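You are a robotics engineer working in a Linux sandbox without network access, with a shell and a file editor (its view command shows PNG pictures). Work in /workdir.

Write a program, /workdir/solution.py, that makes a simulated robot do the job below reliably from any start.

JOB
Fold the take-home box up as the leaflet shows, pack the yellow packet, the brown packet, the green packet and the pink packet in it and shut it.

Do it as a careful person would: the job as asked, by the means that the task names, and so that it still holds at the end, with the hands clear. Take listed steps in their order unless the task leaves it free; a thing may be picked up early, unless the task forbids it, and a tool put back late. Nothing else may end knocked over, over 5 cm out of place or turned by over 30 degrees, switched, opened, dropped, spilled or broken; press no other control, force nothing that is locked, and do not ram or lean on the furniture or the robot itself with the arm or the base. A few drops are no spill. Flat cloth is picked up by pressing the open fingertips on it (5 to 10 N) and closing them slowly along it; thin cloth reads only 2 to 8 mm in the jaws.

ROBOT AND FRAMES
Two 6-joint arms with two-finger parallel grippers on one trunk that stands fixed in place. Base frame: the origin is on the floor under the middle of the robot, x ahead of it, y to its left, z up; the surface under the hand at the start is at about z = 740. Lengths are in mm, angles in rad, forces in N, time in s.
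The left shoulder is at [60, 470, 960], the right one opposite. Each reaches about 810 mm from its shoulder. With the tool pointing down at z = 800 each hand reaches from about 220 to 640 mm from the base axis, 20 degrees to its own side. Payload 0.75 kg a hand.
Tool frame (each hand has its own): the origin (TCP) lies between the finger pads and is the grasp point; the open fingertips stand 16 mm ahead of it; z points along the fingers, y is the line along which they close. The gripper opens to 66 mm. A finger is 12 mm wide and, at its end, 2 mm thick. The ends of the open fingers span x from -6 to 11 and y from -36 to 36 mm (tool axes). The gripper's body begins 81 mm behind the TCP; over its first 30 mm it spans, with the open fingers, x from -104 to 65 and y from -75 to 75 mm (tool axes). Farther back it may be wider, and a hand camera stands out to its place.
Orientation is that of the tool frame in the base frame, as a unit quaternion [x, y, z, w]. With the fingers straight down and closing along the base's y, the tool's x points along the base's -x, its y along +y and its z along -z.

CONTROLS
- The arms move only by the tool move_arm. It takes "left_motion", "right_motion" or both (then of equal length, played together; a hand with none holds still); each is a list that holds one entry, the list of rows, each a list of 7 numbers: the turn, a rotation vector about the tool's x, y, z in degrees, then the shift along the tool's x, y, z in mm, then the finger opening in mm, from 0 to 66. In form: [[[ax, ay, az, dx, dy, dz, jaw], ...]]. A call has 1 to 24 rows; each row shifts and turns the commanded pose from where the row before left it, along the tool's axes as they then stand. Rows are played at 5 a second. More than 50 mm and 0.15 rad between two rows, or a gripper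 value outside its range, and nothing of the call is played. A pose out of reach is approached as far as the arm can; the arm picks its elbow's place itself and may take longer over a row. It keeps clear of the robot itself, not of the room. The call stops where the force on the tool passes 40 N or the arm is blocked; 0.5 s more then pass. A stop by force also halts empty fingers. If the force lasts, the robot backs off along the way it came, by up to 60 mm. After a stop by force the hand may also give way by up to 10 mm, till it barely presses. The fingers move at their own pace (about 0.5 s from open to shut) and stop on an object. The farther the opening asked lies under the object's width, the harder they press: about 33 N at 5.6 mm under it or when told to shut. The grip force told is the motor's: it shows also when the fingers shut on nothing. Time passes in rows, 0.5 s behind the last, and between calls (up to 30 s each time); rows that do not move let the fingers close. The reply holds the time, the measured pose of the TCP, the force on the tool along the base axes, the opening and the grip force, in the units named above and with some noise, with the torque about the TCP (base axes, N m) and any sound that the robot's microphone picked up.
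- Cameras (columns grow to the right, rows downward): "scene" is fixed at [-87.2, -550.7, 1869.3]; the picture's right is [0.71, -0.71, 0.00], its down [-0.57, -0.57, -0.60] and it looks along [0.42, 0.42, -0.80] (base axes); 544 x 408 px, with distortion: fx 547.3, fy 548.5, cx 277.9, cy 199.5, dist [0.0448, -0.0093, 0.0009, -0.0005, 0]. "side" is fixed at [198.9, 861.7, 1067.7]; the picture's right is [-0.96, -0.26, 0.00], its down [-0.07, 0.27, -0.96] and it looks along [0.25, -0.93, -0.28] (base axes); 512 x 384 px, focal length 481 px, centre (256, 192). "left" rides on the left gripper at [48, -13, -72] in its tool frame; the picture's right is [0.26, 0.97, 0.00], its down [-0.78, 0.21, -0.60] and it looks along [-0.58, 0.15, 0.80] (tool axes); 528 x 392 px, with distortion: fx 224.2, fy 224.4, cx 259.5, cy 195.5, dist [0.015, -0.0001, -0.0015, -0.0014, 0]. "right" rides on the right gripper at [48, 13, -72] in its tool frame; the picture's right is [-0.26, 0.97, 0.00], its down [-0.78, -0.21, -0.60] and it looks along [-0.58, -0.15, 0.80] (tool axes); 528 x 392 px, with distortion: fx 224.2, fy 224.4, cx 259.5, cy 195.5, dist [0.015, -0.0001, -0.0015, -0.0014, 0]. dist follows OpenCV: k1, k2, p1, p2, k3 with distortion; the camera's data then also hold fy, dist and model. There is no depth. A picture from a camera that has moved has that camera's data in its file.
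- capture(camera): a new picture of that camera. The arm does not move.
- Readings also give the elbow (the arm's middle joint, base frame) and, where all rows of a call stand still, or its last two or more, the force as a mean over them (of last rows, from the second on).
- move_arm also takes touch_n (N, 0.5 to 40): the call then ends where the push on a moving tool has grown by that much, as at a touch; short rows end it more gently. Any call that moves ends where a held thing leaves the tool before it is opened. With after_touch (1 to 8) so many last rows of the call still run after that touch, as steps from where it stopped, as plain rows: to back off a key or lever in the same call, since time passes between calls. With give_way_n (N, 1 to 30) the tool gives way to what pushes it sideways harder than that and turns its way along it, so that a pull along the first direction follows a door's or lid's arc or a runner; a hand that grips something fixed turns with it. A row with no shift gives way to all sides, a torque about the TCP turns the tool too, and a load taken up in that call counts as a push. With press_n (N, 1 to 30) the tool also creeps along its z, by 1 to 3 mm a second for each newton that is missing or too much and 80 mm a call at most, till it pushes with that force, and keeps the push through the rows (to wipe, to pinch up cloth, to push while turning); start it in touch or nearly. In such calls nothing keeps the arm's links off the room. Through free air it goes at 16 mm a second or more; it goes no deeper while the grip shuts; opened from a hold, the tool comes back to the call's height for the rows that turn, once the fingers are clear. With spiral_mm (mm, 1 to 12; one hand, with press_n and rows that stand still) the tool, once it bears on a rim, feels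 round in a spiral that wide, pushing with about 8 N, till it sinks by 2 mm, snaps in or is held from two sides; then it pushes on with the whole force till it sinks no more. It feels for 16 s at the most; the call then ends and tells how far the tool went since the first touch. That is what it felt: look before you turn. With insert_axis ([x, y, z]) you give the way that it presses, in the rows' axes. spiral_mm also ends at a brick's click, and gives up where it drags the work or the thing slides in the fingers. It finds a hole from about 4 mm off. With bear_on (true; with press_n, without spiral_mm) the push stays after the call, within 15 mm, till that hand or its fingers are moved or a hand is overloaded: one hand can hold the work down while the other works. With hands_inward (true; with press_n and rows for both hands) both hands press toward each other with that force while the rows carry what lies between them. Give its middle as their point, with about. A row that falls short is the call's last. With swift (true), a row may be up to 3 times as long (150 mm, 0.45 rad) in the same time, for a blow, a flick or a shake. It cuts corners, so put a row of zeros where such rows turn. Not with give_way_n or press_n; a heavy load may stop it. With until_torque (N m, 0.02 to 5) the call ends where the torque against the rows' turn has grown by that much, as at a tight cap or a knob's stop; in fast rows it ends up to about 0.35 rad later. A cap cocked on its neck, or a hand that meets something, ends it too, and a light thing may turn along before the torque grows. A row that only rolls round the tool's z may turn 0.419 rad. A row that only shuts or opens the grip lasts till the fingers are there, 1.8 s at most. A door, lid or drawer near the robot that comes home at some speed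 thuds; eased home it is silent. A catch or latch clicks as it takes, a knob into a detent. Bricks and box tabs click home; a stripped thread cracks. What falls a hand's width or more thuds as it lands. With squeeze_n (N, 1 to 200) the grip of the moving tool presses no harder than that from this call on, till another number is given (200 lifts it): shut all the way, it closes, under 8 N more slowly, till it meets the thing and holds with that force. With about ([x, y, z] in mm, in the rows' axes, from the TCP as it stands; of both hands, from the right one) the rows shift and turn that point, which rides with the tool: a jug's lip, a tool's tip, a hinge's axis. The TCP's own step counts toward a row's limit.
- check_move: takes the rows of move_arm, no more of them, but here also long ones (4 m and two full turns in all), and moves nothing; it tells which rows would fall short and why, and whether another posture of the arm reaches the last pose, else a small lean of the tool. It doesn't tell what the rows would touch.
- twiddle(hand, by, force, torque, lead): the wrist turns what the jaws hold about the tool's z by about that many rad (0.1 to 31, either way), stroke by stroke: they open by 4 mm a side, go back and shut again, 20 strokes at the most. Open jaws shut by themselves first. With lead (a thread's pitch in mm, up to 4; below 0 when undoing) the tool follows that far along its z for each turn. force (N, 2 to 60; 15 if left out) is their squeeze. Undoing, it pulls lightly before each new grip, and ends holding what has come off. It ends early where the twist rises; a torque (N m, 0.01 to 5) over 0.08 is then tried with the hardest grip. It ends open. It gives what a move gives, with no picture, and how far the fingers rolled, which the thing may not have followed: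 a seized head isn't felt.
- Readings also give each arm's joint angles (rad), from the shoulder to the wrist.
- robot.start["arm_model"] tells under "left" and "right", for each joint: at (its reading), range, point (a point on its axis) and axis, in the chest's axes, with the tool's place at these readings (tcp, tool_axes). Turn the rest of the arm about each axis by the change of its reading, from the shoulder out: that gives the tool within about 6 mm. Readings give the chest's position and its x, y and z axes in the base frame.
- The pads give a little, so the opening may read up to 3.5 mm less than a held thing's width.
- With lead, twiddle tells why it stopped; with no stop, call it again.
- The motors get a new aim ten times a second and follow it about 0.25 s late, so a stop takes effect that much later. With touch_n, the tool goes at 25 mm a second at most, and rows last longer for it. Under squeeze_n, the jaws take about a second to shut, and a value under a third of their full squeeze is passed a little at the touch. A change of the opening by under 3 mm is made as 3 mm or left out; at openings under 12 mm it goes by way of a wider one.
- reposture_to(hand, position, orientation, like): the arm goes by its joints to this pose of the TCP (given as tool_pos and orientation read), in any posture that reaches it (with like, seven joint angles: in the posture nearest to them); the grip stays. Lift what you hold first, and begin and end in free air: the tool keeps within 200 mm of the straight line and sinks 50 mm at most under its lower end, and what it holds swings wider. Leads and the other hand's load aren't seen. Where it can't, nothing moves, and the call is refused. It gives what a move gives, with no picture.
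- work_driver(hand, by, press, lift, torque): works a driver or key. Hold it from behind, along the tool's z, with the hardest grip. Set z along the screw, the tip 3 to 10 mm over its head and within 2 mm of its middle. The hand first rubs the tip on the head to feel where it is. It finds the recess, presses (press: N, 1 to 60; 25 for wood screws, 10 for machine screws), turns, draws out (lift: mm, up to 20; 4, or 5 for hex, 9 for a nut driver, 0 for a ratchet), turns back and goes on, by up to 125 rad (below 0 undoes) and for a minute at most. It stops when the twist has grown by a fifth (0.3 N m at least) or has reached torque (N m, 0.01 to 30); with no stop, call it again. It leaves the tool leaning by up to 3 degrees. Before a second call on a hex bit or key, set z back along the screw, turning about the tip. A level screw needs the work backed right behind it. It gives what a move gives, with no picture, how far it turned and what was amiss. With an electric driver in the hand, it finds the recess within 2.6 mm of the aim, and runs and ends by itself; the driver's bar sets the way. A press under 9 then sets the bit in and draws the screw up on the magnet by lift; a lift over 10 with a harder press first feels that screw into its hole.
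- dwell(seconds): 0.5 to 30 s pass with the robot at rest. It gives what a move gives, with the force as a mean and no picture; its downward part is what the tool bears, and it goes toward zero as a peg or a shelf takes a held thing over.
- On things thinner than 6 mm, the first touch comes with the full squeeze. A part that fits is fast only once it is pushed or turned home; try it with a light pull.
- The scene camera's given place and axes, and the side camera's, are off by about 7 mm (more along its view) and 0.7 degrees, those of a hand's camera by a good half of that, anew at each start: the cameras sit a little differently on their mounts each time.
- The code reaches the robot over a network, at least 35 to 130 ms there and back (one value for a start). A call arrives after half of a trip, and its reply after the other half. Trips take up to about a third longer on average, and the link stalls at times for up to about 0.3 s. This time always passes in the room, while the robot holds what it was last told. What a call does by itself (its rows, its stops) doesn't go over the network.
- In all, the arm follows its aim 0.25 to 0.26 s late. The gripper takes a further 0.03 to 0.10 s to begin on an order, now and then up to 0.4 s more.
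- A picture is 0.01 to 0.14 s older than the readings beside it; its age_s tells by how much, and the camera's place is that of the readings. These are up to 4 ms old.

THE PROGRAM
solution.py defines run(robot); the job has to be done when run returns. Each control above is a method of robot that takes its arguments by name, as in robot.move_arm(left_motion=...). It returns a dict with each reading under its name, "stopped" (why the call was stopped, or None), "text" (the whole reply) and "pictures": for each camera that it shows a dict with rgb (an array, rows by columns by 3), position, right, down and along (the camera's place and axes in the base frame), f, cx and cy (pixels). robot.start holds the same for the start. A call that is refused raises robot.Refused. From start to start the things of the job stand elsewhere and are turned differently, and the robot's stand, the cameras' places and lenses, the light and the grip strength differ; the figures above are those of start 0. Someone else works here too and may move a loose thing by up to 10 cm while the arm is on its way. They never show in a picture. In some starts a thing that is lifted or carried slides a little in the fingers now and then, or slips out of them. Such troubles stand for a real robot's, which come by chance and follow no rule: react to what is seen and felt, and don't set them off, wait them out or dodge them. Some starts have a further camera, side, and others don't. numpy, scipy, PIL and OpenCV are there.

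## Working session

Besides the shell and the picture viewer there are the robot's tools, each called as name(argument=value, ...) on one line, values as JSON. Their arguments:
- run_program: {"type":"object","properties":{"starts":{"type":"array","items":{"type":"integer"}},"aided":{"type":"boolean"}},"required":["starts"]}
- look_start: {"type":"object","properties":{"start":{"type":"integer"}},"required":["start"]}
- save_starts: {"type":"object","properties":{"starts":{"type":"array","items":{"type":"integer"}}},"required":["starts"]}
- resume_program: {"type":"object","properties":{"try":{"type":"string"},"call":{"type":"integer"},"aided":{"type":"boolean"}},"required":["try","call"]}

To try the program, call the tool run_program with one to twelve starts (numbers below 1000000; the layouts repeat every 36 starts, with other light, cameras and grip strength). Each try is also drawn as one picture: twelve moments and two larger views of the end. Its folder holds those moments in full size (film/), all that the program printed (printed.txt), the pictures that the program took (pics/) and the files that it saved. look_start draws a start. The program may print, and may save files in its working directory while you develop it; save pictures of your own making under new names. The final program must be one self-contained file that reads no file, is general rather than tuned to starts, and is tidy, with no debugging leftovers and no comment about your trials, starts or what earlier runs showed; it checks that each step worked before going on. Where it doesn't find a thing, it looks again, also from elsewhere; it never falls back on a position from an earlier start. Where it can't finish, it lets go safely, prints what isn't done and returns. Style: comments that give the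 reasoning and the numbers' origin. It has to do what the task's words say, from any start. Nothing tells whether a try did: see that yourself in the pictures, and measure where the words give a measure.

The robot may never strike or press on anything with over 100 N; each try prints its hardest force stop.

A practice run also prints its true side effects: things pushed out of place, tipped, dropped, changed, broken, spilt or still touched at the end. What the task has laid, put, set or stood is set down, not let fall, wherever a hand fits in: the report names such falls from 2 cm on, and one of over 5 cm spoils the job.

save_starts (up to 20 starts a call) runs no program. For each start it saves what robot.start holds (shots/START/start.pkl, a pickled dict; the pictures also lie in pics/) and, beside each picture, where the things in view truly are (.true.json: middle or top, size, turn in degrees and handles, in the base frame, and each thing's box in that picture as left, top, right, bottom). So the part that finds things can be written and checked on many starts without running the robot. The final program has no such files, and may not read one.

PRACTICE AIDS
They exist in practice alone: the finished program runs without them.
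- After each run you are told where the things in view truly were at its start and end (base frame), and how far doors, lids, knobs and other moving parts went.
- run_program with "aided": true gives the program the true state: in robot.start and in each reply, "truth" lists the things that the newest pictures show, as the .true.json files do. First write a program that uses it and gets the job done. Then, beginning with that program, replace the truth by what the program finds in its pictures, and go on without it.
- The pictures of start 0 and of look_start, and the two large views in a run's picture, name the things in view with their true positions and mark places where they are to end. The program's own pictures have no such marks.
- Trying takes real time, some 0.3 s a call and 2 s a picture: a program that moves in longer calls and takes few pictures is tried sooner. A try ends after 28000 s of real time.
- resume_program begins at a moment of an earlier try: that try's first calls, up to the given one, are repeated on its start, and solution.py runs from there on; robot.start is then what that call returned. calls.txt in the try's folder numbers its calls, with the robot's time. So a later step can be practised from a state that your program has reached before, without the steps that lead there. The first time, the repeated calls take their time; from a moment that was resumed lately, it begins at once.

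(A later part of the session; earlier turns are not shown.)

```bash
cd /workdir && cat src/6_things.py src/7_rig.py
```

```text
# -------------------------------------------------------------- packets, table and the leaflet

COLOURS = ['yellow', 'brown', 'green', 'pink']      # in the order that the job names them
# A packet is 136 x 30 x 24 mm: a rounded body whose ends are crimped flat.
PACKET = np.array([(a * x, b * y, c * z) for x, y, z in ((50, 15, 6), (50, 9, 12), (68, 15, 1))
                   for a in (-1, 1) for b in (-1, 1) for c in (-1, 1)], float)
PACKET_MIDDLE = 12.0
LEAFLET_HALF, LEAFLET_SLANT = 210.0, vec(np.sin(0.63), 0, np.cos(0.63))     # A3, leaning back


def kinds(view):
    """What each pixel shows, by its tone. Wood and card lie on the line green = 0.14 warm."""
    warm, green, light = view.tone.transpose(2, 0, 1)
    red = 0.14 * warm - green
    plain = abs(red) < 0.06
    return {'yellow': (warm > 0.75) & (red < -0.04),
            'brown': (red > 0.06) & (red < 0.23) & (light < -0.4) & (warm > 0.12),
            'green': (red < -0.15) & (warm < 0.6),
            'pink': red > 0.25,
            'wood': plain & (warm > 0.18) & (warm < 0.65) & (light > -0.8),
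            'paper': plain & (warm < 0.13) & (light > -0.7)}


def packet_votes(view, colour):
    """1 where the packet shows, -1 where it surely isn't, 0 where something may be hiding it."""
    kind = kinds(view)
    others = np.any([kind[c] for c in COLOURS if c != colour], axis=0)
    glare = view.tone[..., LIGHT] > 0.15
    return np.where(kind[colour], 1, np.where(others | glare, -0.3, -1) * view.clear).astype(np.float32)


class Outline:
    """Sums votes over the outline of a convex thing in a view, to a fraction of a pixel."""

    def __init__(self, view, votes):
        self.view, self.sums = view, np.cumsum(votes, axis=1)

    def __call__(self, points):
        """The sum of the votes and the outline's area."""
        if ((points - self.view.position) @ self.view.axes[:, 2]).min() < 5:
            return 0.0, 1.0
        a = cv2.convexHull(self.view.pixels(points).astype(np.float32))[:, 0]
        b = np.roll(a, -1, axis=0)
        low, high = a[:, 1].min(), a[:, 1].max()
        rows = (low + (np.arange(64) + 0.5) / 64 * (high - low))[:, None]
        crosses = (a[:, 1] < rows) != (b[:, 1] < rows)
        columns = a[:, 0] + (rows - a[:, 1]) * (b - a)[:, 0] / np.where(crosses, (b - a)[:, 1], 1)
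        ends = np.array([np.where(crosses, columns, 1e9).min(1), np.where(crosses, columns, -1e9).max(1)])
        at = np.dstack([np.clip(ends - 0.5, 0, self.sums.shape[1] - 1), [rows[:, 0]] * 2])
        left, right = sample(self.sums, at)
        return (right - left).mean() * (high - low), (ends[1] - ends[0]).mean() * (high - low)


def climb(score, start, steps):
    """The nearby parameters with the best score. A slight pull keeps in place what isn't seen."""
    simplex = np.vstack([np.zeros(len(start)), np.eye(len(start))])
    return start + steps * minimize(lambda x: 0.001 * x @ x - score(start + x * steps), simplex[0],
                                    method='Nelder-Mead',
                                    options={'initial_simplex': simplex, 'xatol': 0.03, 'fatol': 1e-3}).x


def fit_outline(shape, start, steps, outlines):
    """The parameters with which shape() covers most votes, and the share covered in each view."""
    areas = np.array([outline(shape(start))[1] for outline in outlines])
    weights = np.sqrt(areas) / np.sqrt(areas).sum()     # a view counts by how finely it shows it

    def shares(x):
        return np.array([outline(shape(x))[0] for outline in outlines]) / areas

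    best = climb(lambda x: weights @ shares(x), start, steps)
    return best, shares(best)


def packet_points(pose, floor=0.0):
    return Place(*pose).world(PACKET + UP * (PACKET_MIDDLE + floor))


def table_grid(xs, ys, height=0.0):
    return np.stack(np.meshgrid(xs, ys, [TABLE + height], indexing='ij'), axis=-1)[:, :, 0]


def find_packet(colour, views, near=None, floor=0.0):
    """The packet's place on the table and how much of it the best view shows (0 to 1)."""
    votes = [packet_votes(view, colour) for view in views]
    # Seen from above at half its height, a packet is a bar of 136 x 30 mm: try that at all turns.
    x, y, reach = (470, -60, 420) if near is None else (*near[:2], 200)
    steps = np.arange(-reach, reach + 1, 5.0)
    grid = table_grid(x + steps, y + steps, PACKET_MIDDLE + floor)
    seen = np.array([sample(v, view.pixels(grid)) for view, v in zip(views, votes)])
    plan = (np.maximum(seen, 0).max(0) + 0.3 * np.minimum(seen, 0).min(0)).astype(np.float32)
    cells = table_grid(*[np.arange(-70, 71, 5.0)] * 2)
    best = -np.inf, None
    for yaw in range(0, 180, 10):
        bar = (abs(Place(0, 0, yaw).local(cells)[..., :2]) < [66, 14]).all(-1).astype(np.float32)
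        scores = cv2.filter2D(plan, -1, bar / bar.sum(), borderType=cv2.BORDER_CONSTANT)
        if scores.max() > best[0]:
            best = scores.max(), vec(*grid.reshape(-1, 3)[scores.argmax(), :2], yaw)
    outlines = [Outline(view, v) for view, v in zip(views, votes)]
    pose, shares = fit_outline(lambda p: packet_points(p, floor), best[1], vec(5, 5, 5), outlines)
    return pose, shares.max()


def find_table(views, box):
    """The x of the table's near edge and the y of its right end: as far as wood is seen."""
    xs, ys = np.arange(520, 150, -2.0), np.arange(450, -520, -4.0)
    grid = table_grid(xs, ys)
    wood, covered = np.zeros((2, len(xs), len(ys)), bool)
    for view in views:
        kind, pixels = kinds(view), view.pixels(grid)
        # A camera beyond an edge would take the table's side for more of its top.
        fair = ((grid[..., :2] < view.position[:2]) | (grid[..., :2] > [330, -220])).all(-1)
        wood |= fair & (sample(kind['wood'].astype(np.float32), pixels) > 0.5)
        covered |= sample(np.any([kind[c] for c in COLOURS], axis=0).astype(np.float32), pixels) > 0.2
    covered |= (abs(box.local(grid)[..., :2] - [0, 75]) < [140, 258]).all(-1)
    votes = np.where(wood, 1, np.where(covered, 0.05, -0.3))
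    near = xs[np.cumsum(votes[:, ys > -220].sum(1)).argmax()] - 1
    return near, ys[np.cumsum(votes[xs > near + 15].sum(0)).argmax()]


def leaflet_points(pose, ups, count=2):
    return Place(*pose).world([LEAFLET_SLANT * up + V * v for up in ups
                               for v in np.linspace(-LEAFLET_HALF, LEAFLET_HALF, count)])


def find_leaflet(views, box):
    """The middle of the leaflet's foot and its turn: paper above that line, wood before it."""
    outlines = []
    for view in views:
        kind = kinds(view)
        votes = kind['paper'] - kind['wood'].astype(np.float32)
        for panel in box.outlines():
            cv2.fillConvexPoly(votes, np.int32(np.clip(view.pixels(panel), -9999, 9999)), -1)
        outlines.append(Outline(view, votes))

    def score(pose):
        sheet = leaflet_points(pose, (0, 70))
        before = Place(*pose).world([(x, y * LEAFLET_HALF, 0) for x in (-35, 0) for y in (-1, 1)])
        return sum(np.divide(*outline(sheet)) - np.divide(*outline(before)) for outline in outlines)

    start = max((vec(x, y, 0) for x in range(520, 800, 30) for y in range(-80, 361, 60)), key=score)
    return climb(score, start, vec(20, 40, 5))


# ------------------------------------------------------------------------ moving and looking

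ROOM = Place(0, 0, 0)
CAMERA = vec(44.5, 0, -88)          # a hand's camera, from the middle of the fingertips
FREE_SIGHT = unit([-0.28, 0, 1])    # the middle of the part of its picture that the fingers leave


def viewing(axes, x, y, distance):
    """The aim from which a hand's camera sees a point of the table clear of its open fingers."""
    return Aim(vec(x, y, 0) - axes @ (FREE_SIGHT * distance + CAMERA), axes, OPEN)


class Rig:
    """Both arms and the cameras. Aims are in the box's frame unless another one is given."""

    def __init__(self, robot):
        self.robot = robot
        self.left, self.right = Arm('left', robot.start), Arm('right', robot.start)
        self.cameras = Cameras({'left': self.left, 'right': self.right})
        self.box = None
        self.views = []
        self.clicks = 0
        self.holds = {}
        self.doubts = {}

    def note(self, reply):
        self.left.read(reply)
        self.right.read(reply)
        self.clicks += sum(line.count('click') for line in reply['text'].splitlines() if 'heard' in line)

    def play(self, paths, still=1, learn=False, **options):
        """Lead each arm along its path of aims (in the room), both in step."""
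        groups = {arm: arm.rows(path) for arm, path in paths.items()}
        rows = {arm: [] for arm in paths}
        for k in range(max(map(len, groups.values())) + still):
            due = {arm: group[k] if k < len(group) else [] for arm, group in groups.items()}
            for arm, new in due.items():
                rows[arm] += new
                pause = [0] * 6 + rows[arm][-1][6:]
                rows[arm] += [pause] * (max(1, *map(len, due.values())) - len(new))
        for first in range(0, len(rows[arm]), 24):
            reply = self.robot.move_arm(**options, **{
                f'{arm.name}_motion': [np.array(own[first:first + 24]).tolist()] for arm, own in rows.items()})
            self.note(reply)
            if reply['stopped']:
                for arm in paths:
                    arm.halt()
                raise Trouble(reply['stopped'])
        for arm in paths if learn else ():
            arm.learn()

    def to_room(self, aim, last, frame=None):
        """An aim in the room's terms; what it leaves open stays as in the last one."""
        frame = frame or self.box
        return Aim(frame.world(aim.tip), last.axes if aim.axes is None else frame.axes @ aim.axes,
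                   last.jaw if aim.jaw is None else aim.jaw, frame.axes @ aim.push)

    def path(self, arm, *aims, step=40.0, frame=None):
        path = [arm.aim]
        for aim in aims:
            aim = aim if isinstance(aim, Aim) else Aim(aim)
            path += arm.line(path[-1], self.to_room(aim, path[-1], frame), step)
        return path[1:]

    def go(self, arm, *aims, step=40.0, frame=None, **options):
        """Move in straight lines through aims or mere points, by at most `step` mm a row."""
        self.play({arm: self.path(arm, *aims, step=step, frame=frame)}, **options)

    def fly(self, aims, frame=None):
        """Bring hands to their aims through free air, turning them as suits the joints."""
        self.play({arm: arm.swing(self.to_room(aim, arm.aim, frame)) for arm, aim in aims.items()},
                  learn=True)

    def wait(self, seconds):
        self.note(self.robot.dwell(seconds=seconds))

    def tip(self, arm):
        return self.box.local(arm.pose()[0])

    def raised(self, arm, height):
        """The path straight up to a height above the table, without any push."""
        here = arm.aim._replace(push=NONE)
        top = here._replace(tip=vec(*here.tip[:2], max(here.tip[2], TABLE + height)))
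        return [here] + arm.line(here, top, 30)

    def rise(self, arm, height):
        arm.holding = False
        self.holds.pop(arm.name, None)
        if arm.aim.tip[2] < TABLE + height - 1:
            self.play({arm: self.raised(arm, height)}, still=0)

    def hold(self, arm, u, v, axes, force, jaw=0.0):
        """Pin the card to the table with the fingertips' lower corner. True if the hold is new."""
        spot = vec(u, v, CARD) - finger(axes, V, 0, corner=True)
        if arm.holding and self.holds.get(arm.name) == (u, v, force) and norm(self.tip(arm) - spot) < 9:
            return False
        self.rise(arm, 25 if norm(self.tip(arm) - spot) < 60 else 90)
        self.fly({arm: Aim(spot + UP * np.clip(self.tip(arm)[2], 25, 90), axes, jaw)})
        self.go(arm, spot + UP * 12, step=25, learn=True)
        self.go(arm, spot, Aim(spot, push=-UP * force), step=6)
        arm.holding = True
        self.holds[arm.name] = u, v, force
        return True

    def braced(self, arm, sideways, steps=1):
        """A path on which a hand that holds the box leans against the other hand's push."""
        end = vec(*(self.box.axes @ sideways)[:2], arm.aim.push[2])
        return [arm.aim._replace(push=arm.aim.push + (end - arm.aim.push) * (k + 1) / steps)
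                for k in range(steps)]

    def capture(self, *cameras):
        pictures = [self.robot.capture(camera=camera)['pictures'][camera] for camera in cameras]
        return [self.cameras.view(*each) for each in zip(cameras, pictures)]

    def expect(self, name, angle, low, high):
        """Note that a crease is being moved: where it should end, and where it may."""
        self.box[name] = angle
        self.doubts[name] = low, high

    def look(self, cameras=('left', 'right', 'scene')):
        """Update the box from new pictures."""
        self.views = self.capture(*cameras)
        fits = []
        # If the box isn't near its last place, it has been moved: search for it in each view.
        for searched in [None] + self.views:
            box, views = copy.deepcopy(self.box), [copy.copy(view) for view in self.views]
            if searched:
                search_place(box, searched, 117, 24)
            fits.append((track(box, views, self.doubts), box))
            if fits[-1][0] > 0.55:
                break
        quality, box = max(fits, key=lambda fit: fit[0])
        if quality < 0.35:
            raise Trouble("the box doesn't show clearly")
        self.box, self.doubts = box, {}
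```

```bash
cd /workdir && cat src/8_plan.py src/9a_table.py
```

```text
# ---------------------------------------------------------------------------- planning grasps

GRASP_OPENING = 54.0
# The hand behind the fingers, from the robot's description and its pictures: for the finger
# rail, the camera and the bulky camera mount, the middle and half sizes in the tool's axes,
# counted from the fingertips.
HAND_BLOCKS = np.array([[(0, 0, -110), (24, 75, 14)], [(48, 0, -92), (17, 29, 18)],
                        [(-64, 0, -138), (44, 23, 23)]])
HAND_CORNERS = (HAND_BLOCKS[:, None, 0] + HAND_BLOCKS[:, None, 1] * np.array(
    [(x, y, z) for x in (-1, 1) for y in (-1, 1) for z in (-1, 1)])).reshape(-1, 3)


def hand_gap(aim, points):
    """About how far the hand stays from the nearest of the points (in the room)."""
    local = (points - aim.tip) @ aim.axes
    x, out, up = local[:, 0], abs(local[:, 1]) - aim.jaw / 2, -local[:, 2]
    fingers = np.max([-up, up - 97, -6 - 0.4 * up - x, x - 5 - 0.25 * up, -out, out - 1.5 - 0.42 * up], axis=0)
    blocks = (abs(local[:, None] - HAND_BLOCKS[:, 0]) - HAND_BLOCKS[:, 1]).max(-1)
    table = (HAND_CORNERS @ aim.axes.T + aim.tip)[:, 2].min() - TABLE
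    return min(fingers.min(initial=table), blocks.min(initial=table))


def packet_surface(pose):
    return Place(*pose).world([(x, y, z) for x in range(-68, 69, 8) for y, z in
                               ((-15, 10), (-14, 20), (-7, 24), (7, 24), (14, 20), (15, 10))])


def box_rims(box):
    turns, shifts = box.frames()
    points = np.einsum('mij,mj->mi', turns[MARK_PANEL], MARK_AT) + shifts[MARK_PANEL]
    return points[points[:, 2] > TABLE + 8]


# How a packet is taken: the hand's lean along it, the jaws' skew to it and their tilt about it
# (shutting turns the packet square), and how far from its middle, towards the hand.
Grasp = namedtuple('Grasp', 'lean skew tilt offset')
GRASPS = sorted((Grasp(*each) for each in itertools.product(
    (10, 20, 30, 38, 45), (0, -12, 12, -24, 24, -34, 34), (0, -14, 14), (0, 24))),
    key=lambda g: g.lean / 4 + abs(g.skew) + 2 * abs(g.tilt) + 1.5 * g.offset)


def grasp_aim(pose, end, grasp, jaw, floor=0.0):
    """The aim (in the room) at a packet, with the hand leaning to the one or the other end."""
    place = Place(*pose[:2], pose[2] + end)
    return Aim(place.world(vec(grasp.offset, 0, floor + PACKET_MIDDLE + 1)),
               place.axes @ turn(U, grasp.tilt) @ leaning(grasp.lean, grasp.skew), jaw)


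def descent_gap(aim, obstacles):
    near = obstacles[np.linalg.norm(obstacles - aim.tip, axis=1) < 280]
    return min(hand_gap(aim._replace(tip=aim.tip + UP * h), near) for h in (0, 15, 40, 80))


def can_reach(arm, aim):
    """Whether the arm gets to the aim with some play left in its joints."""
    wrist = aim.tip - 216 * aim.axes[:, 2]
    if norm((wrist - arm.pivot[0])[:2]) > 600:      # beyond this the shoulder is at its stop
        return False
    joints, miss = arm.posture(aim)
    return miss < 1 and joints[4] > 0.12 and abs(joints[5]) < 2.95


def ways_to_take(arm, pose, obstacles, plain=False):
    """For each lean the plainest grasp that leaves room for the fingers; roomy ones come first."""
    best = {}
    for grasp, end in itertools.product(GRASPS, (0, 180)):
        have = best.get(grasp.lean, (-1.0,))[0]
        if have >= 8 or plain and (grasp.offset or grasp.tilt or abs(grasp.skew) > 24 or grasp.lean > 38):
            continue
        aim = grasp_aim(pose, end, grasp, GRASP_OPENING + abs(grasp.skew) / 3)
        gap = min(descent_gap(aim, obstacles), 8)
        if (gap >= 8 or gap > have + 2) and can_reach(arm, aim):
            best[grasp.lean] = gap, grasp, aim
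    return [way[1:] for way in sorted(best.values(), key=lambda way: (-(way[0] // 4), GRASPS.index(way[1])))]


def way_to_put(arm, grasp, pose, obstacles, floor=0.0):
    """The aim at which a packet that is held so is set down, or None."""
    aims = [grasp_aim(pose, end, grasp._replace(skew=0, tilt=0), 37.0, floor) for end in (0, 180)]
    # Leaning back towards the arm's own side is the easier posture.
    for aim in sorted(aims, key=lambda aim: -aim.axes[:, 2] @ (aim.tip - arm.pivot[0])):
        # In the box a finger may brush a wall, which gives way.
        if descent_gap(aim, obstacles) > (-4 if floor else 1) and can_reach(arm, aim):
            return aim
    return None


class Plan:
    """The free room on the table, as a map of distances from what is in the way."""
    CELL = 4.0
    CORNER = vec(150, -520)

    def __init__(self, shapes):
        free = np.ones((200, 200), np.uint8)
        for shape in shapes:
            cells = (np.asarray(shape)[:, :2] - self.CORNER) / self.CELL
            cv2.fillConvexPoly(free, cv2.convexHull(np.int32(np.round(cells))), 0)
        self.distance = cv2.distanceTransform(free, cv2.DIST_L2, 5) * self.CELL

    def room(self, poses, half=58.0):
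        """For packets at these poses, the gap between so much of their length and anything else."""
        poses = np.atleast_2d(poses)
        yaw = np.radians(poses[:, 2])
        spine = poses[:, None, :2] + np.linspace(-half, half, 7)[:, None] * np.c_[np.cos(yaw), np.sin(yaw)][:, None]
        return sample(self.distance, (spine - self.CORNER) / self.CELL).min(1) - 17


def rectangle(place, u0, u1, v0, v1):
    return place.world([(u, v, 0) for u in (u0, u1) for v in (v0, v1)])


def work_space(start, goal):
    """What has to be free of packets: the blank's way to its goal, and room for the hands there."""
    way = [Box(*(start + (goal - start) * t)).outlines() for t in np.linspace(0, 1, 6)]
    swept = [np.vstack(pair) for a, b in zip(way, way[1:]) for pair in zip(a, b)]
    return swept + [rectangle(Place(*goal), -158, 158, -135, 340), rectangle(Place(*goal), -25, 25, -200, 0)]


def parking_places(shapes, others, table, leaflet, source, shoulder):
    """Poses in which a packet lies on the table and out of the way, the handiest first."""
    near, end = table
    fixed = Plan(shapes + [rectangle(ROOM, 0, near + 2, -600, 600), rectangle(ROOM, 0, 1000, -600, end + 2),
                           rectangle(Place(*leaflet), -10, 400, -LEAFLET_HALF - 10, LEAFLET_HALF + 10)])
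    packets = Plan([packet_points(pose) for pose in others])
    their_fingers = Plan([rectangle(Place(*pose), -14, 14, -30, 30) for pose in others])
    poses = np.array(list(itertools.product(range(220, 700, 10), range(-430, 100, 8), range(0, 180, 15))), float)
    # Each gap should be roomy, and has to be above nothing.
    gaps = np.array([fixed.room(poses), packets.room(poses) - 3, packets.room(poses, 12) - 15,
                     their_fingers.room(poses)])
    # The hand reaches farther where it can lean back along the packet.
    out = poses[:, :2] - shoulder[:2]
    spare = 560 + 115 * np.cos(np.radians(heading(out.T) - poses[:, 2])) ** 2 - np.linalg.norm(out, axis=1)
    cost = (np.maximum(12 - gaps, 0).sum(0) + 0.1 * np.maximum(40 - spare, 0)
            + 0.01 * np.linalg.norm(poses[:, :2] - source[:2], axis=1))
    good = np.flatnonzero((gaps > 0).all(0) & (spare > 0))
    return poses[good[np.argsort(cost[good])]]


# --------------------------------------------------------------------------- getting ready

# Both wrists reach all four ears only with the base's middle about here. For the lid, the box
# is then pulled to the right, so that the right hand can hold the lid down.
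TRAY_PLACE, LID_PLACE = vec(378, 0), vec(378, -70)
HUB = vec(490, -230)                # open table between the packets, the leaflet and the box


class Bench(Rig):
    """The rig with what it knows of the table, and the handling of the packets."""

    def __init__(self, robot):
        super().__init__(robot)
        self.table = self.leaflet = None
        self.packets = {}           # the poses of those that lie on the table
        self.packed = {}            # and of those in the box, in its frame
        self.carrying = None

    def stand_by(self, *arms):
        """Take hands up and aside, from where their cameras still watch the work."""
        aims = {self.left: viewing(leaning(35, 100), 380, 190, 380),
                self.right: viewing(leaning(30, -95), 420, -190, 330)}
        for arm in arms:
            self.rise(arm, 110)
        away = {arm: aims[arm] for arm in arms if norm(ROOM.world(aims[arm].tip) - arm.aim.tip) > 15}
        if away:
            self.fly(away, ROOM)

    def watch(self, arm, lean, v, distance):
        """Look at the box, with one hand over a point of its middle line."""
        aim = viewing(leaning(lean, 90 if arm is self.left else -90), 0, v, distance)
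        self.rise(arm, min(aim.tip[2], 75))
        self.fly({arm: aim})
        self.look()

    def find_blank(self):
        """Search the table for the flat blank, from one place after another."""
        for y in (200, 50, 350, -80):
            self.fly({self.left: viewing(across(0, 0), 420, y, 400),
                      self.right: viewing(leaning(20, -90), 470, -300, 370)}, ROOM)
            views = self.capture('scene', 'left', 'right')
            for view in views[:2]:
                box = Box(430, y - 70, 0)
                search_place(box, view, 198, 48)
                self.cameras.places = [box.pose.copy()]
                if self.cameras.add(box, copy.copy(view), 2):
                    self.cameras.sightings.clear()
                    self.box = box
                    return views
        raise GiveUp("the flat box wasn't found")

    def calibrate(self, pairs, slack, views=()):
        """Sight the blank from pairs of aims (left, right), and solve for the calibration."""
        views = list(views)
        for left, right in pairs:
            aims = {arm: aim for arm, aim in ((self.left, left), (self.right, right)) if aim}
            self.fly(aims, ROOM)
            views += self.capture(*(arm.name for arm in aims))
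        views += self.capture('scene')
        fitted = [view.camera for view in views if self.cameras.add(self.box, view, slack)]
        for arm in (self.left, self.right):
            if fitted.count(arm.name) < 2:
                raise Trouble(f"the {arm.name} hand's camera didn't see the flat box well")
            if arm.name not in self.cameras.corners:
                self.cameras.find_fingertips([view for view in views if view.camera == arm.name])
        self.box.pose = self.cameras.solve()
        for view in views:
            self.cameras.locate(view)
        return views

    def survey(self):
        """Find the blank, calibrate on it, and find the table's edges, the leaflet and the packets."""
        views = self.find_blank()
        x, y = min(self.box.pose[0], 450), self.box.pose[1]
        views = self.calibrate(
            [(viewing(leaning(30, 100), x, y + 90, 310), viewing(across(0, 5), 430, min(y - 200, -150), 360)),
             (viewing(across(-15, 12), x, y + 140, 290), viewing(leaning(35, -100), x, y - 70, 310)),
             (viewing(leaning(10, 70), x, y + 200, 300), viewing(across(18, 12), x, y - 80, 290))], 11, views)
        self.table = find_table(views, self.box)
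        self.leaflet = find_leaflet(views, self.box)
        self.spot_packets(views)

    def spot_packets(self, views):
        for colour in COLOURS:
            if colour not in self.packed:
                pose, share = find_packet(colour, views)
                if share > 0.4:
                    self.packets[colour] = pose

    def fitting(self, place, edge):
        """The place nearest to this one at which the near flap can be prised up: a fingertip that
        comes down just beyond the table's edge would catch on the table instead of the card."""
        xs = sorted(place[0] + np.arange(-24, 25, 2), key=lambda x: abs(x - place[0] - 0.1))
        return vec(next(x for x in xs if not -19 < self.table[0] - (x - edge) < 10), place[1], 0)

    def obstacles(self, colour=None):
        others = [packet_surface(pose) for c, pose in self.packets.items() if c != colour]
        return np.vstack([leaflet_points(self.leaflet, range(0, 300, 15), 30), box_rims(self.box), *others])

    def travel(self, goal, **options):
        """Take the right hand to an aim in the room, by way of the hub if things stand between."""
        arm, obstacles = self.right, self.obstacles(self.carrying)
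        tall = obstacles[obstacles[:, 2] > min(arm.aim.tip[2], goal.tip[2]) - 18]

        def gap(aim):
            swept = np.linalg.norm((tall - aim.tip)[:, :2], axis=1).min() - 70 if self.carrying else 99
            return min(hand_gap(aim, obstacles), swept)

        path = arm.swing(goal)
        if min(map(gap, path)) < min(15, gap(arm.aim) - 2, gap(goal) - 2):
            hub = vec(*HUB, max(arm.aim.tip[2], goal.tip[2]))
            self.play({arm: arm.line(arm.aim, arm.aim._replace(tip=hub), 40)}, still=0)
            self.play({arm: arm.swing(goal._replace(tip=hub))}, still=0)
            path = arm.line(arm.aim, goal, 40)
        self.play({arm: path}, learn=True, **options)

    def seek_packet(self, colour):
        """Look for a packet all over the table."""
        self.packets.pop(colour, None)
        self.stand_by(self.left, self.right)
        for aim in (None, viewing(leaning(20, -90), 450, -300, 370), viewing(across(0, 15), 560, -150, 370),
                    viewing(leaning(30, -130), 540, -20, 340), viewing(across(0, 0), 330, -200, 370)):
            if aim:
                self.fly({self.right: aim}, ROOM)
            self.spot_packets(self.capture('right', 'left', 'scene'))
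            if colour in self.packets:
                return
        raise GiveUp(f"the {colour} packet wasn't found")

    def carry(self, colour, choose, floor=0.0):
        """Pick a packet up and set it down. choose(pose) plans that: it gives the grasp and the
        aims for taking and for putting, or None. Returns whether there was such a plan."""
        arm = self.right
        # The packet is looked at from nearer and nearer, since it may be moved meanwhile.
        heights = [120, 50]
        for _ in range(6):
            plan = choose(self.packets[colour])
            if not plan:
                return False
            grasp, take, put = plan
            if not heights:
                break
            back = -take.axes[:, 2] * (heights[0] - 50)
            self.rise(arm, 63 if norm((take.tip - arm.aim.tip)[:2]) < 60 else 110)
            self.travel(take._replace(tip=take.tip + UP * 50 + back, jaw=OPEN), squeeze_n=200)
            pose, share = find_packet(colour, self.capture('right'), self.packets[colour])
            if share < 0.4:
                self.seek_packet(colour)
                heights = [120, 50]
                continue
            moved = norm((pose - self.packets[colour])[:2]) + abs(wrap(pose[2] - self.packets[colour][2], 180))
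            self.packets[colour] = pose
            heights = heights[1:] if moved < 15 else [120, 50]
        else:
            raise Trouble(f"the {colour} packet doesn't keep still")
        self.travel(take._replace(tip=take.tip + UP * 30))
        self.play({arm: arm.line(arm.aim, take, 12)})
        # 5 N hold the 16 g packet safely and stay under what dents or cracks food.
        self.play({arm: [take._replace(jaw=0.0)]}, still=5, squeeze_n=5)
        self.carrying = colour
        self.check_grip()
        # Just high enough to pass over other packets or, once it stands, over the tray's wall.
        height = 70 if self.box['front wall'] > 5 else 50
        self.rise(arm, height)
        self.check_grip()
        self.travel(put._replace(tip=vec(*put.tip[:2], TABLE + height), jaw=0.0))
        self.check_grip()
        put = self.allow_for_slip(colour, grasp, put._replace(jaw=0.0))
        self.play({arm: arm.line(arm.aim, put._replace(tip=put.tip + UP * 30), 20)}, learn=True)
        self.play({arm: arm.line(arm.aim, put._replace(tip=put.tip + UP), 8)})
        self.check_grip()
        self.let_go()
        self.packets[colour] = vec(*put.tip[:2], heading(put.axes[:, 1]) + 90)
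        return True

    def check_grip(self):
        if not 22 < self.right.width < 42:
            raise Trouble(f'the {self.carrying} packet is not in the hand')

    def allow_for_slip(self, colour, grasp, put):
        """The aim that sets the packet down as planned, from how it now sits in the fingers."""
        view, = self.capture('right')
        tip, axes = self.right.pose()
        level = axes @ leaning(grasp.lean, 0).T

        def shape(slip):
            along, up, pitch = slip
            return (PACKET @ turn(V, pitch).T + vec(along - grasp.offset, 0, up - 1)) @ level.T + tip

        slip, share = fit_outline(shape, NONE, vec(4, 3, 4), [Outline(view, packet_votes(view, colour))])
        self.slip = slip, share
        return put

    def let_go(self):
        """Open just enough to free the packet, as its neighbours may lie close, and lift the hand."""
        arm = self.right
        self.play({arm: [arm.aim._replace(jaw=min(arm.width + 7, OPEN))]}, still=3)
        self.carrying = None
        self.rise(arm, 80)

    def park(self, colour, shapes):
        """Move a packet to a place from which it can be packed, outside the given shapes."""
        others = [pose for c, pose in self.packets.items() if c != colour]
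        places = parking_places(shapes, others, self.table, self.leaflet, self.packets[colour],
                                self.right.pivot[0])

        def choose(pose):
            obstacles = self.obstacles(colour)
            takes = ways_to_take(self.right, pose, obstacles)
            for place, (grasp, take) in itertools.product(places[:120:3], takes):
                put = way_to_put(self.right, grasp, place, obstacles)
                if put:
                    return grasp, take, put
            return None

        self.stand_by(self.left)
        if not self.carry(colour, choose):
            raise Trouble(f'no way to move the {colour} packet aside')

    def drag(self, goal):
        """Slide the flat blank under two fingertips: they grip card (0.55) better than it grips
        the table (0.45). They press near its centre of weight, hard enough to turn it too."""
        arm, force = self.left, 15.0
        self.stand_by(self.right)
        self.rise(arm, 110)
        self.fly({arm: Aim(vec(0, 75, 120), across(0, 18), OPEN)})
        self.look()
        self.hold(arm, 0, 75, across(0, 18), force, OPEN)
        arm.holding = False
        start, spot, path = self.box.pose, self.box.local(arm.aim.tip), [arm.aim]
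        count = int(max(norm((goal - start)[:2]), 3 * abs(goal - start)[2]) / 7) + 2
        for t in np.arange(1, count + 1) / count:
            place = Place(*(start + (goal - start) * t))
            pull = 0.45 * force * (place.world(spot) - path[-1].tip) / max(norm(place.world(spot) - path[-1].tip), 3)
            path.append(Aim(place.world(spot), place.axes @ across(0, 18), OPEN, pull - UP * force))
        self.box.pose = goal.copy()
        self.play({arm: path[1:]}, still=2)
        self.rise(arm, 140)
        self.look()

    def fine_calibration(self):
        """Sight the blank once more from close by, with the wrists turned as in the work."""
        x, y = self.box.pose[:2]
        self.cameras.places.append(self.box.pose.copy())
        self.rise(self.right, 110)
        self.calibrate([(viewing(across(-12, 15), x, y + 230, 210), viewing(leaning(35, -90), x, y - 20, 200)),
                        (viewing(leaning(5, 45), x, y + 170, 220), viewing(across(12, 10), x, y - 70, 200)),
                        (viewing(leaning(30, 90), x, y + 80, 200), viewing(leaning(5, -40), x, y - 140, 230))], 2)
```

```bash
cd /workdir && cat src/9b_fold.py
```

```text
# ------------------------------------------------------------------------------------- folding
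# A crease springs back to about 0.57 of the farthest that it was bent, once that was held for
# some seconds; so each is bent well past its place.

SET = 0.57
# For each short flap: the angles at which it may rest, and how hard it resists at its edge (N).
# The lid's flap has to stay short of square: springing against the front wall, it holds the lid.
Flap = namedtuple('Flap', 'low best high resistance')
FLAPS = {'far side': Flap(83, 89, 96, 6.0), 'near side': Flap(83, 89, 96, 6.0),
         'far wing': Flap(84, 89, 100, 6.0), 'near wing': Flap(84, 89, 100, 6.0),
         'flap': Flap(48, 57, 67, 6.0)}
Hinge = namedtuple('Hinge', 'point out length')


class Folder(Bench):
    def __init__(self, robot):
        super().__init__(robot)
        self.farthest = {}
        self.locked = False

    def reached(self, arm, hinge):
        """The angle of a flap that the outer finger is pushing, from where that finger is."""
        axes = self.box.axes.T @ arm.pose()[1]
        tip = self.tip(arm) + finger(axes, hinge.out, arm.width) - hinge.point
        return heading([tip @ hinge.out, tip[2]]) + np.degrees(MID / np.hypot(tip @ hinge.out, tip[2]))

    def prise(self, arm, holder, hinge, axes, press, lift, top):
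        """Lift a flap off the table. No finger fits under it, so the inner face of one presses on
        its edge, towards the crease, and takes it up by friction; slowly at first, or it slips."""
        point, out, length = hinge
        offset = finger(axes, out, OPEN, corner=True)
        start = point + out * length - UP * MID - offset
        self.rise(arm, 70)
        self.fly({arm: Aim(start + out * 8 + UP * 70, axes, OPEN)})
        self.go(arm, start + out * 8 + UP * 10, step=25, learn=True)
        self.go(arm, Aim(start + out * 8, push=-UP * 2), step=5)
        felt = UP * np.clip(self.tip(arm)[2] - start[2] - 0.5, -2, 4)      # where the table is

        def at(angle, force):
            along, ahead = arc(out, UP, angle)
            return Aim(point + along * length - ahead * MID - offset + felt,
                       push=ahead * force - along * np.interp(angle, [8, 18], [14, press]))

        arm.lifting = True
        self.go(arm, Aim(start + felt, push=-out * 5 - UP * 3), step=3, still=0)
        self.play({arm: self.path(arm, *[Aim(start + felt, push=-out * f - UP * 3) for f in (9, 15)]),
                   holder: self.braced(holder, out * 0.55 * press, 2)})
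        arm.lifting = False
        shares = [0, 0.012, 0.024, 0.05, 0.07, 0.11, 0.14, 0.19, 0.24, 0.33, 0.43, 0.52, 0.62, 0.71, 0.81, 0.9]
        forces = lift * np.interp(shares, [0, 0.012, 0.024, 0.05, 0.24, 0.52], [-0.3, 0, 0, 0.2, 0.7, 1])
        self.go(arm, *[at(top * share, force) for share, force in zip(shares, forces)], still=0)
        for _ in range(4):
            tip = self.tip(arm) + offset - felt - point
            radius = np.hypot(tip @ out, tip[2])
            angle = heading([tip @ out, tip[2]]) + np.degrees(MID / length)
            if angle > top - 4 or radius < length - 10:         # there, or slipped off
                break
            lift += min(2, 0.15 * (top - angle))
            self.go(arm, at(top, lift), still=0)
        self.wait(1)
        self.play({arm: self.path(arm, self.box.local(arm.aim.tip) + out * 12, start + out * 10 + UP * 40),
                   holder: self.braced(holder, NONE)}, still=0)

    def bend(self, arm, holder, hinge, axes, now, top, resistance):
        """Get a finger behind a lifted flap and push it over to `top`; returns how far it went."""
        point, out, length = hinge
        tilt = np.degrees(np.arcsin(-np.sign(axes[:, 1] @ out) * axes[2, 1])) + 4    # of the inner face
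        face = arc(UP, out, tilt)[0]
        first = np.clip(now - 5, 12, 40) if now < 45 else now - 22

        def at(angle, extra=0.0):
            # First the flap's edge rides on the finger's face, then the fingertip on the flap.
            along, ahead = arc(out, UP, angle)
            steep = angle >= 90 - tilt
            lap = np.interp(angle, [50, 80], [min(length * np.sin(np.radians(first)) - 3, 12), 9])
            jaw = np.interp(angle, [40, 90], [OPEN, 16])
            if now < 45:
                force = resistance * length / (length - lap * steep) * np.clip((angle - first) / 18, 0, 1)
                inward = np.interp(angle, [30, 65], [8, 0])
            else:           # a crease that is already bent is soft up to where it was
                force, inward = resistance * np.clip((angle - now) / (now / SET - now), 0, 1), 0
            tip = point + along * length - ahead * MID - (along if steep else face) * lap
            return Aim(tip - finger(axes, out, jaw, angle < 50), axes, jaw, ahead * (force + extra) - along * inward)

        start = at(first)._replace(push=NONE)
        self.rise(arm, 70)
        self.fly({arm: start._replace(tip=start.tip + out * 9 + UP * 60)})
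        self.go(arm, start.tip + out * 7, step=15, learn=True)
        self.play({arm: self.path(arm, start._replace(push=-out * 2 * (now < 45)), at(first), step=4),
                   holder: self.braced(holder, out * 5, 4)}, still=0)
        slowly = first + vec(2, 5, 9, 14, 20, 27, 34, 41)
        angles = np.r_[slowly, np.arange(slowly[-1] + 13, top - 26, 14), top - 22, top - 16]
        self.go(arm, *[at(angle) for angle in angles if angle <= top - 16])
        # The rest by feel, since the soft arm is either behind or ahead of its aim.
        aim, extra, angle = top - 16, 0.0, self.reached(arm, hinge)
        gain = 0.1
        for _ in range(9):
            lack = top - angle
            if lack < 2.5:
                break
            extra += min(5, gain * lack) * (aim >= top)
            aim = min(aim + 0.8 * lack, top)
            self.go(arm, at(aim, extra))
            angle = self.reached(arm, hinge)
            gain = min(0.8, gain * 2) if top - angle > 0.5 * lack else gain
        self.wait(2)
        angle = self.reached(arm, hinge)
        offset = finger(axes, out, 16)
        back = [point + arc(out, UP, a)[0] * (length - 2) - offset for a in np.linspace(top, min(85, SET * top), 4)]
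        self.play({arm: self.path(arm, *back, back[-1] + out * 8 + UP * 35), holder: self.braced(holder, NONE)},
                  still=0)
        return angle

    def unbend(self, arm, hinge, axes, now, rest):
        """Push a flap that stands too far in outwards. Coming back from q it rests at 1.37 q + 9."""
        point, out, length = hinge

        def at(angle):
            along, ahead = arc(out, UP, angle)
            return Aim(point + along * (length - 9) + ahead * MID - finger(axes, -out, 30), axes, 30,
                       -ahead * np.interp(now - angle, [0, 35], [0, 3]))

        start, last = at(max(now, 90) + 20), (rest - 9) / 1.37
        self.rise(arm, 70)
        self.fly({arm: start._replace(tip=start.tip + UP * 50)})
        self.go(arm, start, step=20, learn=True)
        self.go(arm, *[at(angle) for angle in np.linspace(now, last, 6)])
        self.wait(2)
        self.go(arm, at(now), start, still=0)

    def raise_flap(self, name):
        """Take a side, a wing or the lid's flap a stage nearer to its angle."""
        left, right, flap, panel = self.left, self.right, FLAPS[name], PANELS[name]
        side = name.endswith('side')
        spot, over = ((5, -5), 20) if side else ((0, 200), 240)
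        if not right.holding:
            self.rise(left, 75)
            self.fly({left: viewing(leaning(40, 90), 0, over + 30, 250)})
        if self.hold(right, *spot, leaning(35, -85) if side else leaning(36, -92), 20):
            self.look()
        now = self.box[name]
        # The push goes through the holding fingertips, or the box would turn about them; the
        # hands then pass each other by a finger's breadth.
        u, v = self.tip(right)[:2] + [0, 17 if now < 10 else 35]
        if name == 'flap':
            point, axes = vec(u, *panel.crease[1:]), across(-12, 15)
        else:
            s = panel.out[0]
            point, axes = vec(panel.crease[0], v, MID), turn(V, 7 * s) @ leaning(30 if s > 0 else 15, 90)
        hinge = Hinge(point, panel.out, panel.length)
        if now < 10:
            self.expect(name, 16, 0, 40)
            self.prise(left, right, hinge, axes, *((14, 5.5) if side else (15, 6.2)), 44)
        elif now < flap.low:
            self.expect(name, flap.best, 10, 115)
            for ear in ('front ear', 'back ear') if side else ():
                ear = name.replace('side', ear)
                self.expect(ear, self.box[ear] or -20, -60, 110)
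            top = flap.best / SET
            if now > 45:
                top = min(self.farthest.get(name, now / SET) + (flap.best - now) / SET, 168)
            self.farthest[name] = self.bend(left, right, hinge, axes, now, top, flap.resistance)
        else:
            self.expect(name, flap.best, 30, 125)
            self.unbend(left, hinge, axes, now, flap.best)
        self.watch(left, 40, over, 230)

    def fold_ear(self, name):
        """Pinch an ear from above and swing it in about its crease. Pushing wouldn't do, as the
        side that carries it is softer than it is."""
        front = 'front' in name
        arm, holder = (self.right, self.left) if front else (self.left, self.right)
        over = -80 if front else 70
        if front and not holder.holding:
            self.stand_by(arm)
        if self.hold(holder, 0, *((45, leaning(33, 90)) if front else (-50, leaning(35, -90))), 12):
            self.watch(arm, 30, over, 210)
        side = PANELS[PANELS[name].parent]
        up, inward = arc(side.out, UP, 88)
        foot = vec(side.crease[0], *PANELS[name].crease[1:])

        def at(angle, sign):
            along, ahead = arc(PANELS[name].out, inward, angle)
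            return Aim(foot + up * 27 + along * 36, np.c_[np.cross(sign * ahead, -up), sign * ahead, -up])

        # Of the two ways round for the jaws, take the one that keeps the wrist off its stops.
        angles = np.linspace(self.box[name], 150, 12)
        sign = min((1, -1), key=lambda s: abs(arm.posture(self.to_room(at(angles.mean(), s), arm.aim))[0][5]))
        start = at(angles[0], sign)
        self.expect(name, 85, -60, 115)
        self.rise(arm, 80)
        self.fly({arm: start._replace(tip=start.tip + UP * 55, jaw=56 if angles[0] < 50 else 36)})
        self.go(arm, start, step=15, learn=True)
        self.go(arm, start._replace(jaw=0), still=3)
        if arm.width > 0.5:
            self.go(arm, *[at(angle, sign) for angle in angles[1:]])
            self.wait(2.5)
            self.go(arm, *[at(angle, sign) for angle in np.linspace(150, 98, 5)[1:]], still=0)
        self.play({arm: [arm.aim._replace(jaw=24)]}, still=2)
        self.watch(arm, 30, over, 210)

    def front_height(self):
        """How high the front's free edge stands over the table."""
        return self.box.outlines()[NAMES.index('inner wall')][2:, 2].mean() - TABLE - MID

    def fold_front(self):
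        """Take the front a stage on: off the table, up, or over the ears and home."""
        left, right = self.left, self.right
        if not left.holding:
            self.stand_by(right)
        if self.hold(left, 0, 38, leaning(33, 90), 19):
            self.watch(right, 30, -80, 210)
        hinge = Hinge(PANELS['front wall'].crease, -V, 89.7)    # its three panels, still straight
        if self.front_height() < 10 and self.box['front wall'] < 30:
            self.expect('front wall', 12, 0, 35)
            self.expect('inner wall', 0.1, -25, 25)
            self.prise(right, left, hinge, across(8, 15), 10, 2.5, 40)
        elif self.box['front wall'] < 30:
            self.expect('front wall', 45, 0, 75)
            self.expect('inner wall', 0.1, -25, 40)
            self.raise_front(hinge)
        else:
            rolled = self.box['wall top'] + self.box['inner wall'] > 165
            self.expect('front wall', 89, 30, 100)
            self.expect('wall top', 85, 0, 110)
            self.expect('inner wall', 95, 0, 115)
            self.clicks = 0
            if not rolled:
                self.roll_front(hinge)
            self.lock_front()
        self.watch(right, 30, -80 if self.box['front wall'] < 80 else -40, 210)

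    def raise_front(self, hinge):
        (point, out, length), axes = hinge, across(14, 15)
        offset, aims = finger(axes, out, OPEN), []
        for angle in range(10, 105, 12):
            along, ahead = arc(out, UP, angle)
            aims.append(Aim(point + along * length - ahead * MID - arc(out, UP, max(angle, 72))[0] * 11 - offset,
                            push=ahead * 3 - along * max(0, (60 - angle) / 12)))
        self.fly({self.right: Aim(point + out * (length + 9) + UP * 60 - offset, axes, OPEN)})
        self.go(self.right, point + out * (length + 7) + UP * 4 - offset, step=15, learn=True)
        self.go(self.right, *aims, still=8)
        self.go(self.right, aims[-1].tip + UP * 25 + out * 5, still=0)

    def roll_front(self, hinge):
        """Stand the front up against the ears and roll its upper part down behind them: the inner
        finger turns it over while the outer one, opening, keeps the wall upright."""
        arm, (point, out, length), axes = self.right, hinge, across(42)
        self.fly({arm: Aim(point + out * 95 + UP * 110, axes, 0)})
        self.go(arm, point + out * 80 + UP * 60, learn=True)
        aims = []
        for angle in (45, 60, 75, 90):
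            along, ahead = arc(out, UP, angle)
            aims.append(Aim(point + along * length - ahead * 3 - arc(out, UP, max(angle, 71))[0] * 11, push=ahead * 3))
        self.go(arm, *aims)
        # The inner wall's angle from flat, the hand's lean, and the opening that keeps the outer
        # finger at the wall.
        stages = [(90, 42, 0), (105, 42, 12), (120, 42, 28), (135, 42, 41), (150, 36, 46), (165, 28, 45),
                  (180, 20, 42), (195, 14, 39), (210, 8, 35), (225, 4, 31)]
        aims = []
        for angle, lean, jaw in stages:
            along, ahead = arc(out, UP, angle)
            crease = point + UP * 43.1 + out * MID + arc(out, UP, min(angle, 180))[0] * 6.7
            aims.append(Aim(crease + along * 29 - ahead * 2.5 - finger(across(lean), V, jaw), across(lean), jaw,
                            vec(0, np.interp(angle, [90, 120, 150, 180], [3, 3.5, 2, 0]), 8 * ahead[2])))
        for part in (aims[:4], aims[4:7], aims[7:]):
            self.go(arm, *part)
        # Pinched low, the inner wall comes in until its tabs stand on the base by the slots.
        self.go(arm, Aim(vec(0, -72, 11), across(0), 36), step=4, still=2)
        for jaw in (26, 20, 14, 8, 0):
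            self.go(arm, Aim(vec(0, -88 + max(jaw, 10) / 2, 11), jaw=jaw), still=2)

    def lock_front(self):
        """Pinch the double wall lightly and slide the fingers down it till both tabs click."""
        arm, wall = self.right, -83
        if self.tip(arm)[2] > 40:
            self.fly({arm: Aim(vec(0, wall + 4, 70), across(0), 36)})
        self.go(arm, Aim(vec(0, wall, 22), across(0), 24), step=10)
        self.go(arm, Aim(vec(0, wall, 22), jaw=0), still=4, squeeze_n=12)
        for height, force in ((20, 4), (18, 8), (16, 10), (14, 12), (12, 14), (10, 16)):
            try:
                self.go(arm, Aim(vec(0, wall, height), push=-UP * force))
            except Trouble:         # the fingers sliding is told as a slip
                pass
            if self.clicks >= 2:
                break
        self.go(arm, self.tip(arm))
        self.go(arm, Aim(self.tip(arm), jaw=25), still=2, squeeze_n=200)
        self.rise(arm, 62)
        if self.clicks:
            # A press on the wall's top seats the tabs fully.
            self.go(arm, Aim(vec(0, -81, 62), across(0), 0), still=2)
            self.go(arm, vec(0, -81, 48), Aim(vec(0, -81, 46), push=-UP * 18), step=5, still=2)
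        self.locked = self.clicks >= 2

    def shift(self, goal):
        """Slide the tray by its front wall."""
        arm, grip = self.right, vec(0, -83, 30)
        self.rise(arm, 70)
        self.fly({arm: Aim(grip + UP * 40, across(0, 12), 30)})
        self.go(arm, grip, step=20, learn=True)
        self.go(arm, Aim(grip, jaw=0), still=2)
        self.stand_by(self.left)
        self.box.pose = goal.copy()
        self.go(arm, Aim(grip, across(0, 12)), step=15, still=2)
        self.go(arm, Aim(grip, jaw=26), still=2)
        self.watch(arm, 30, -20, 240)
```

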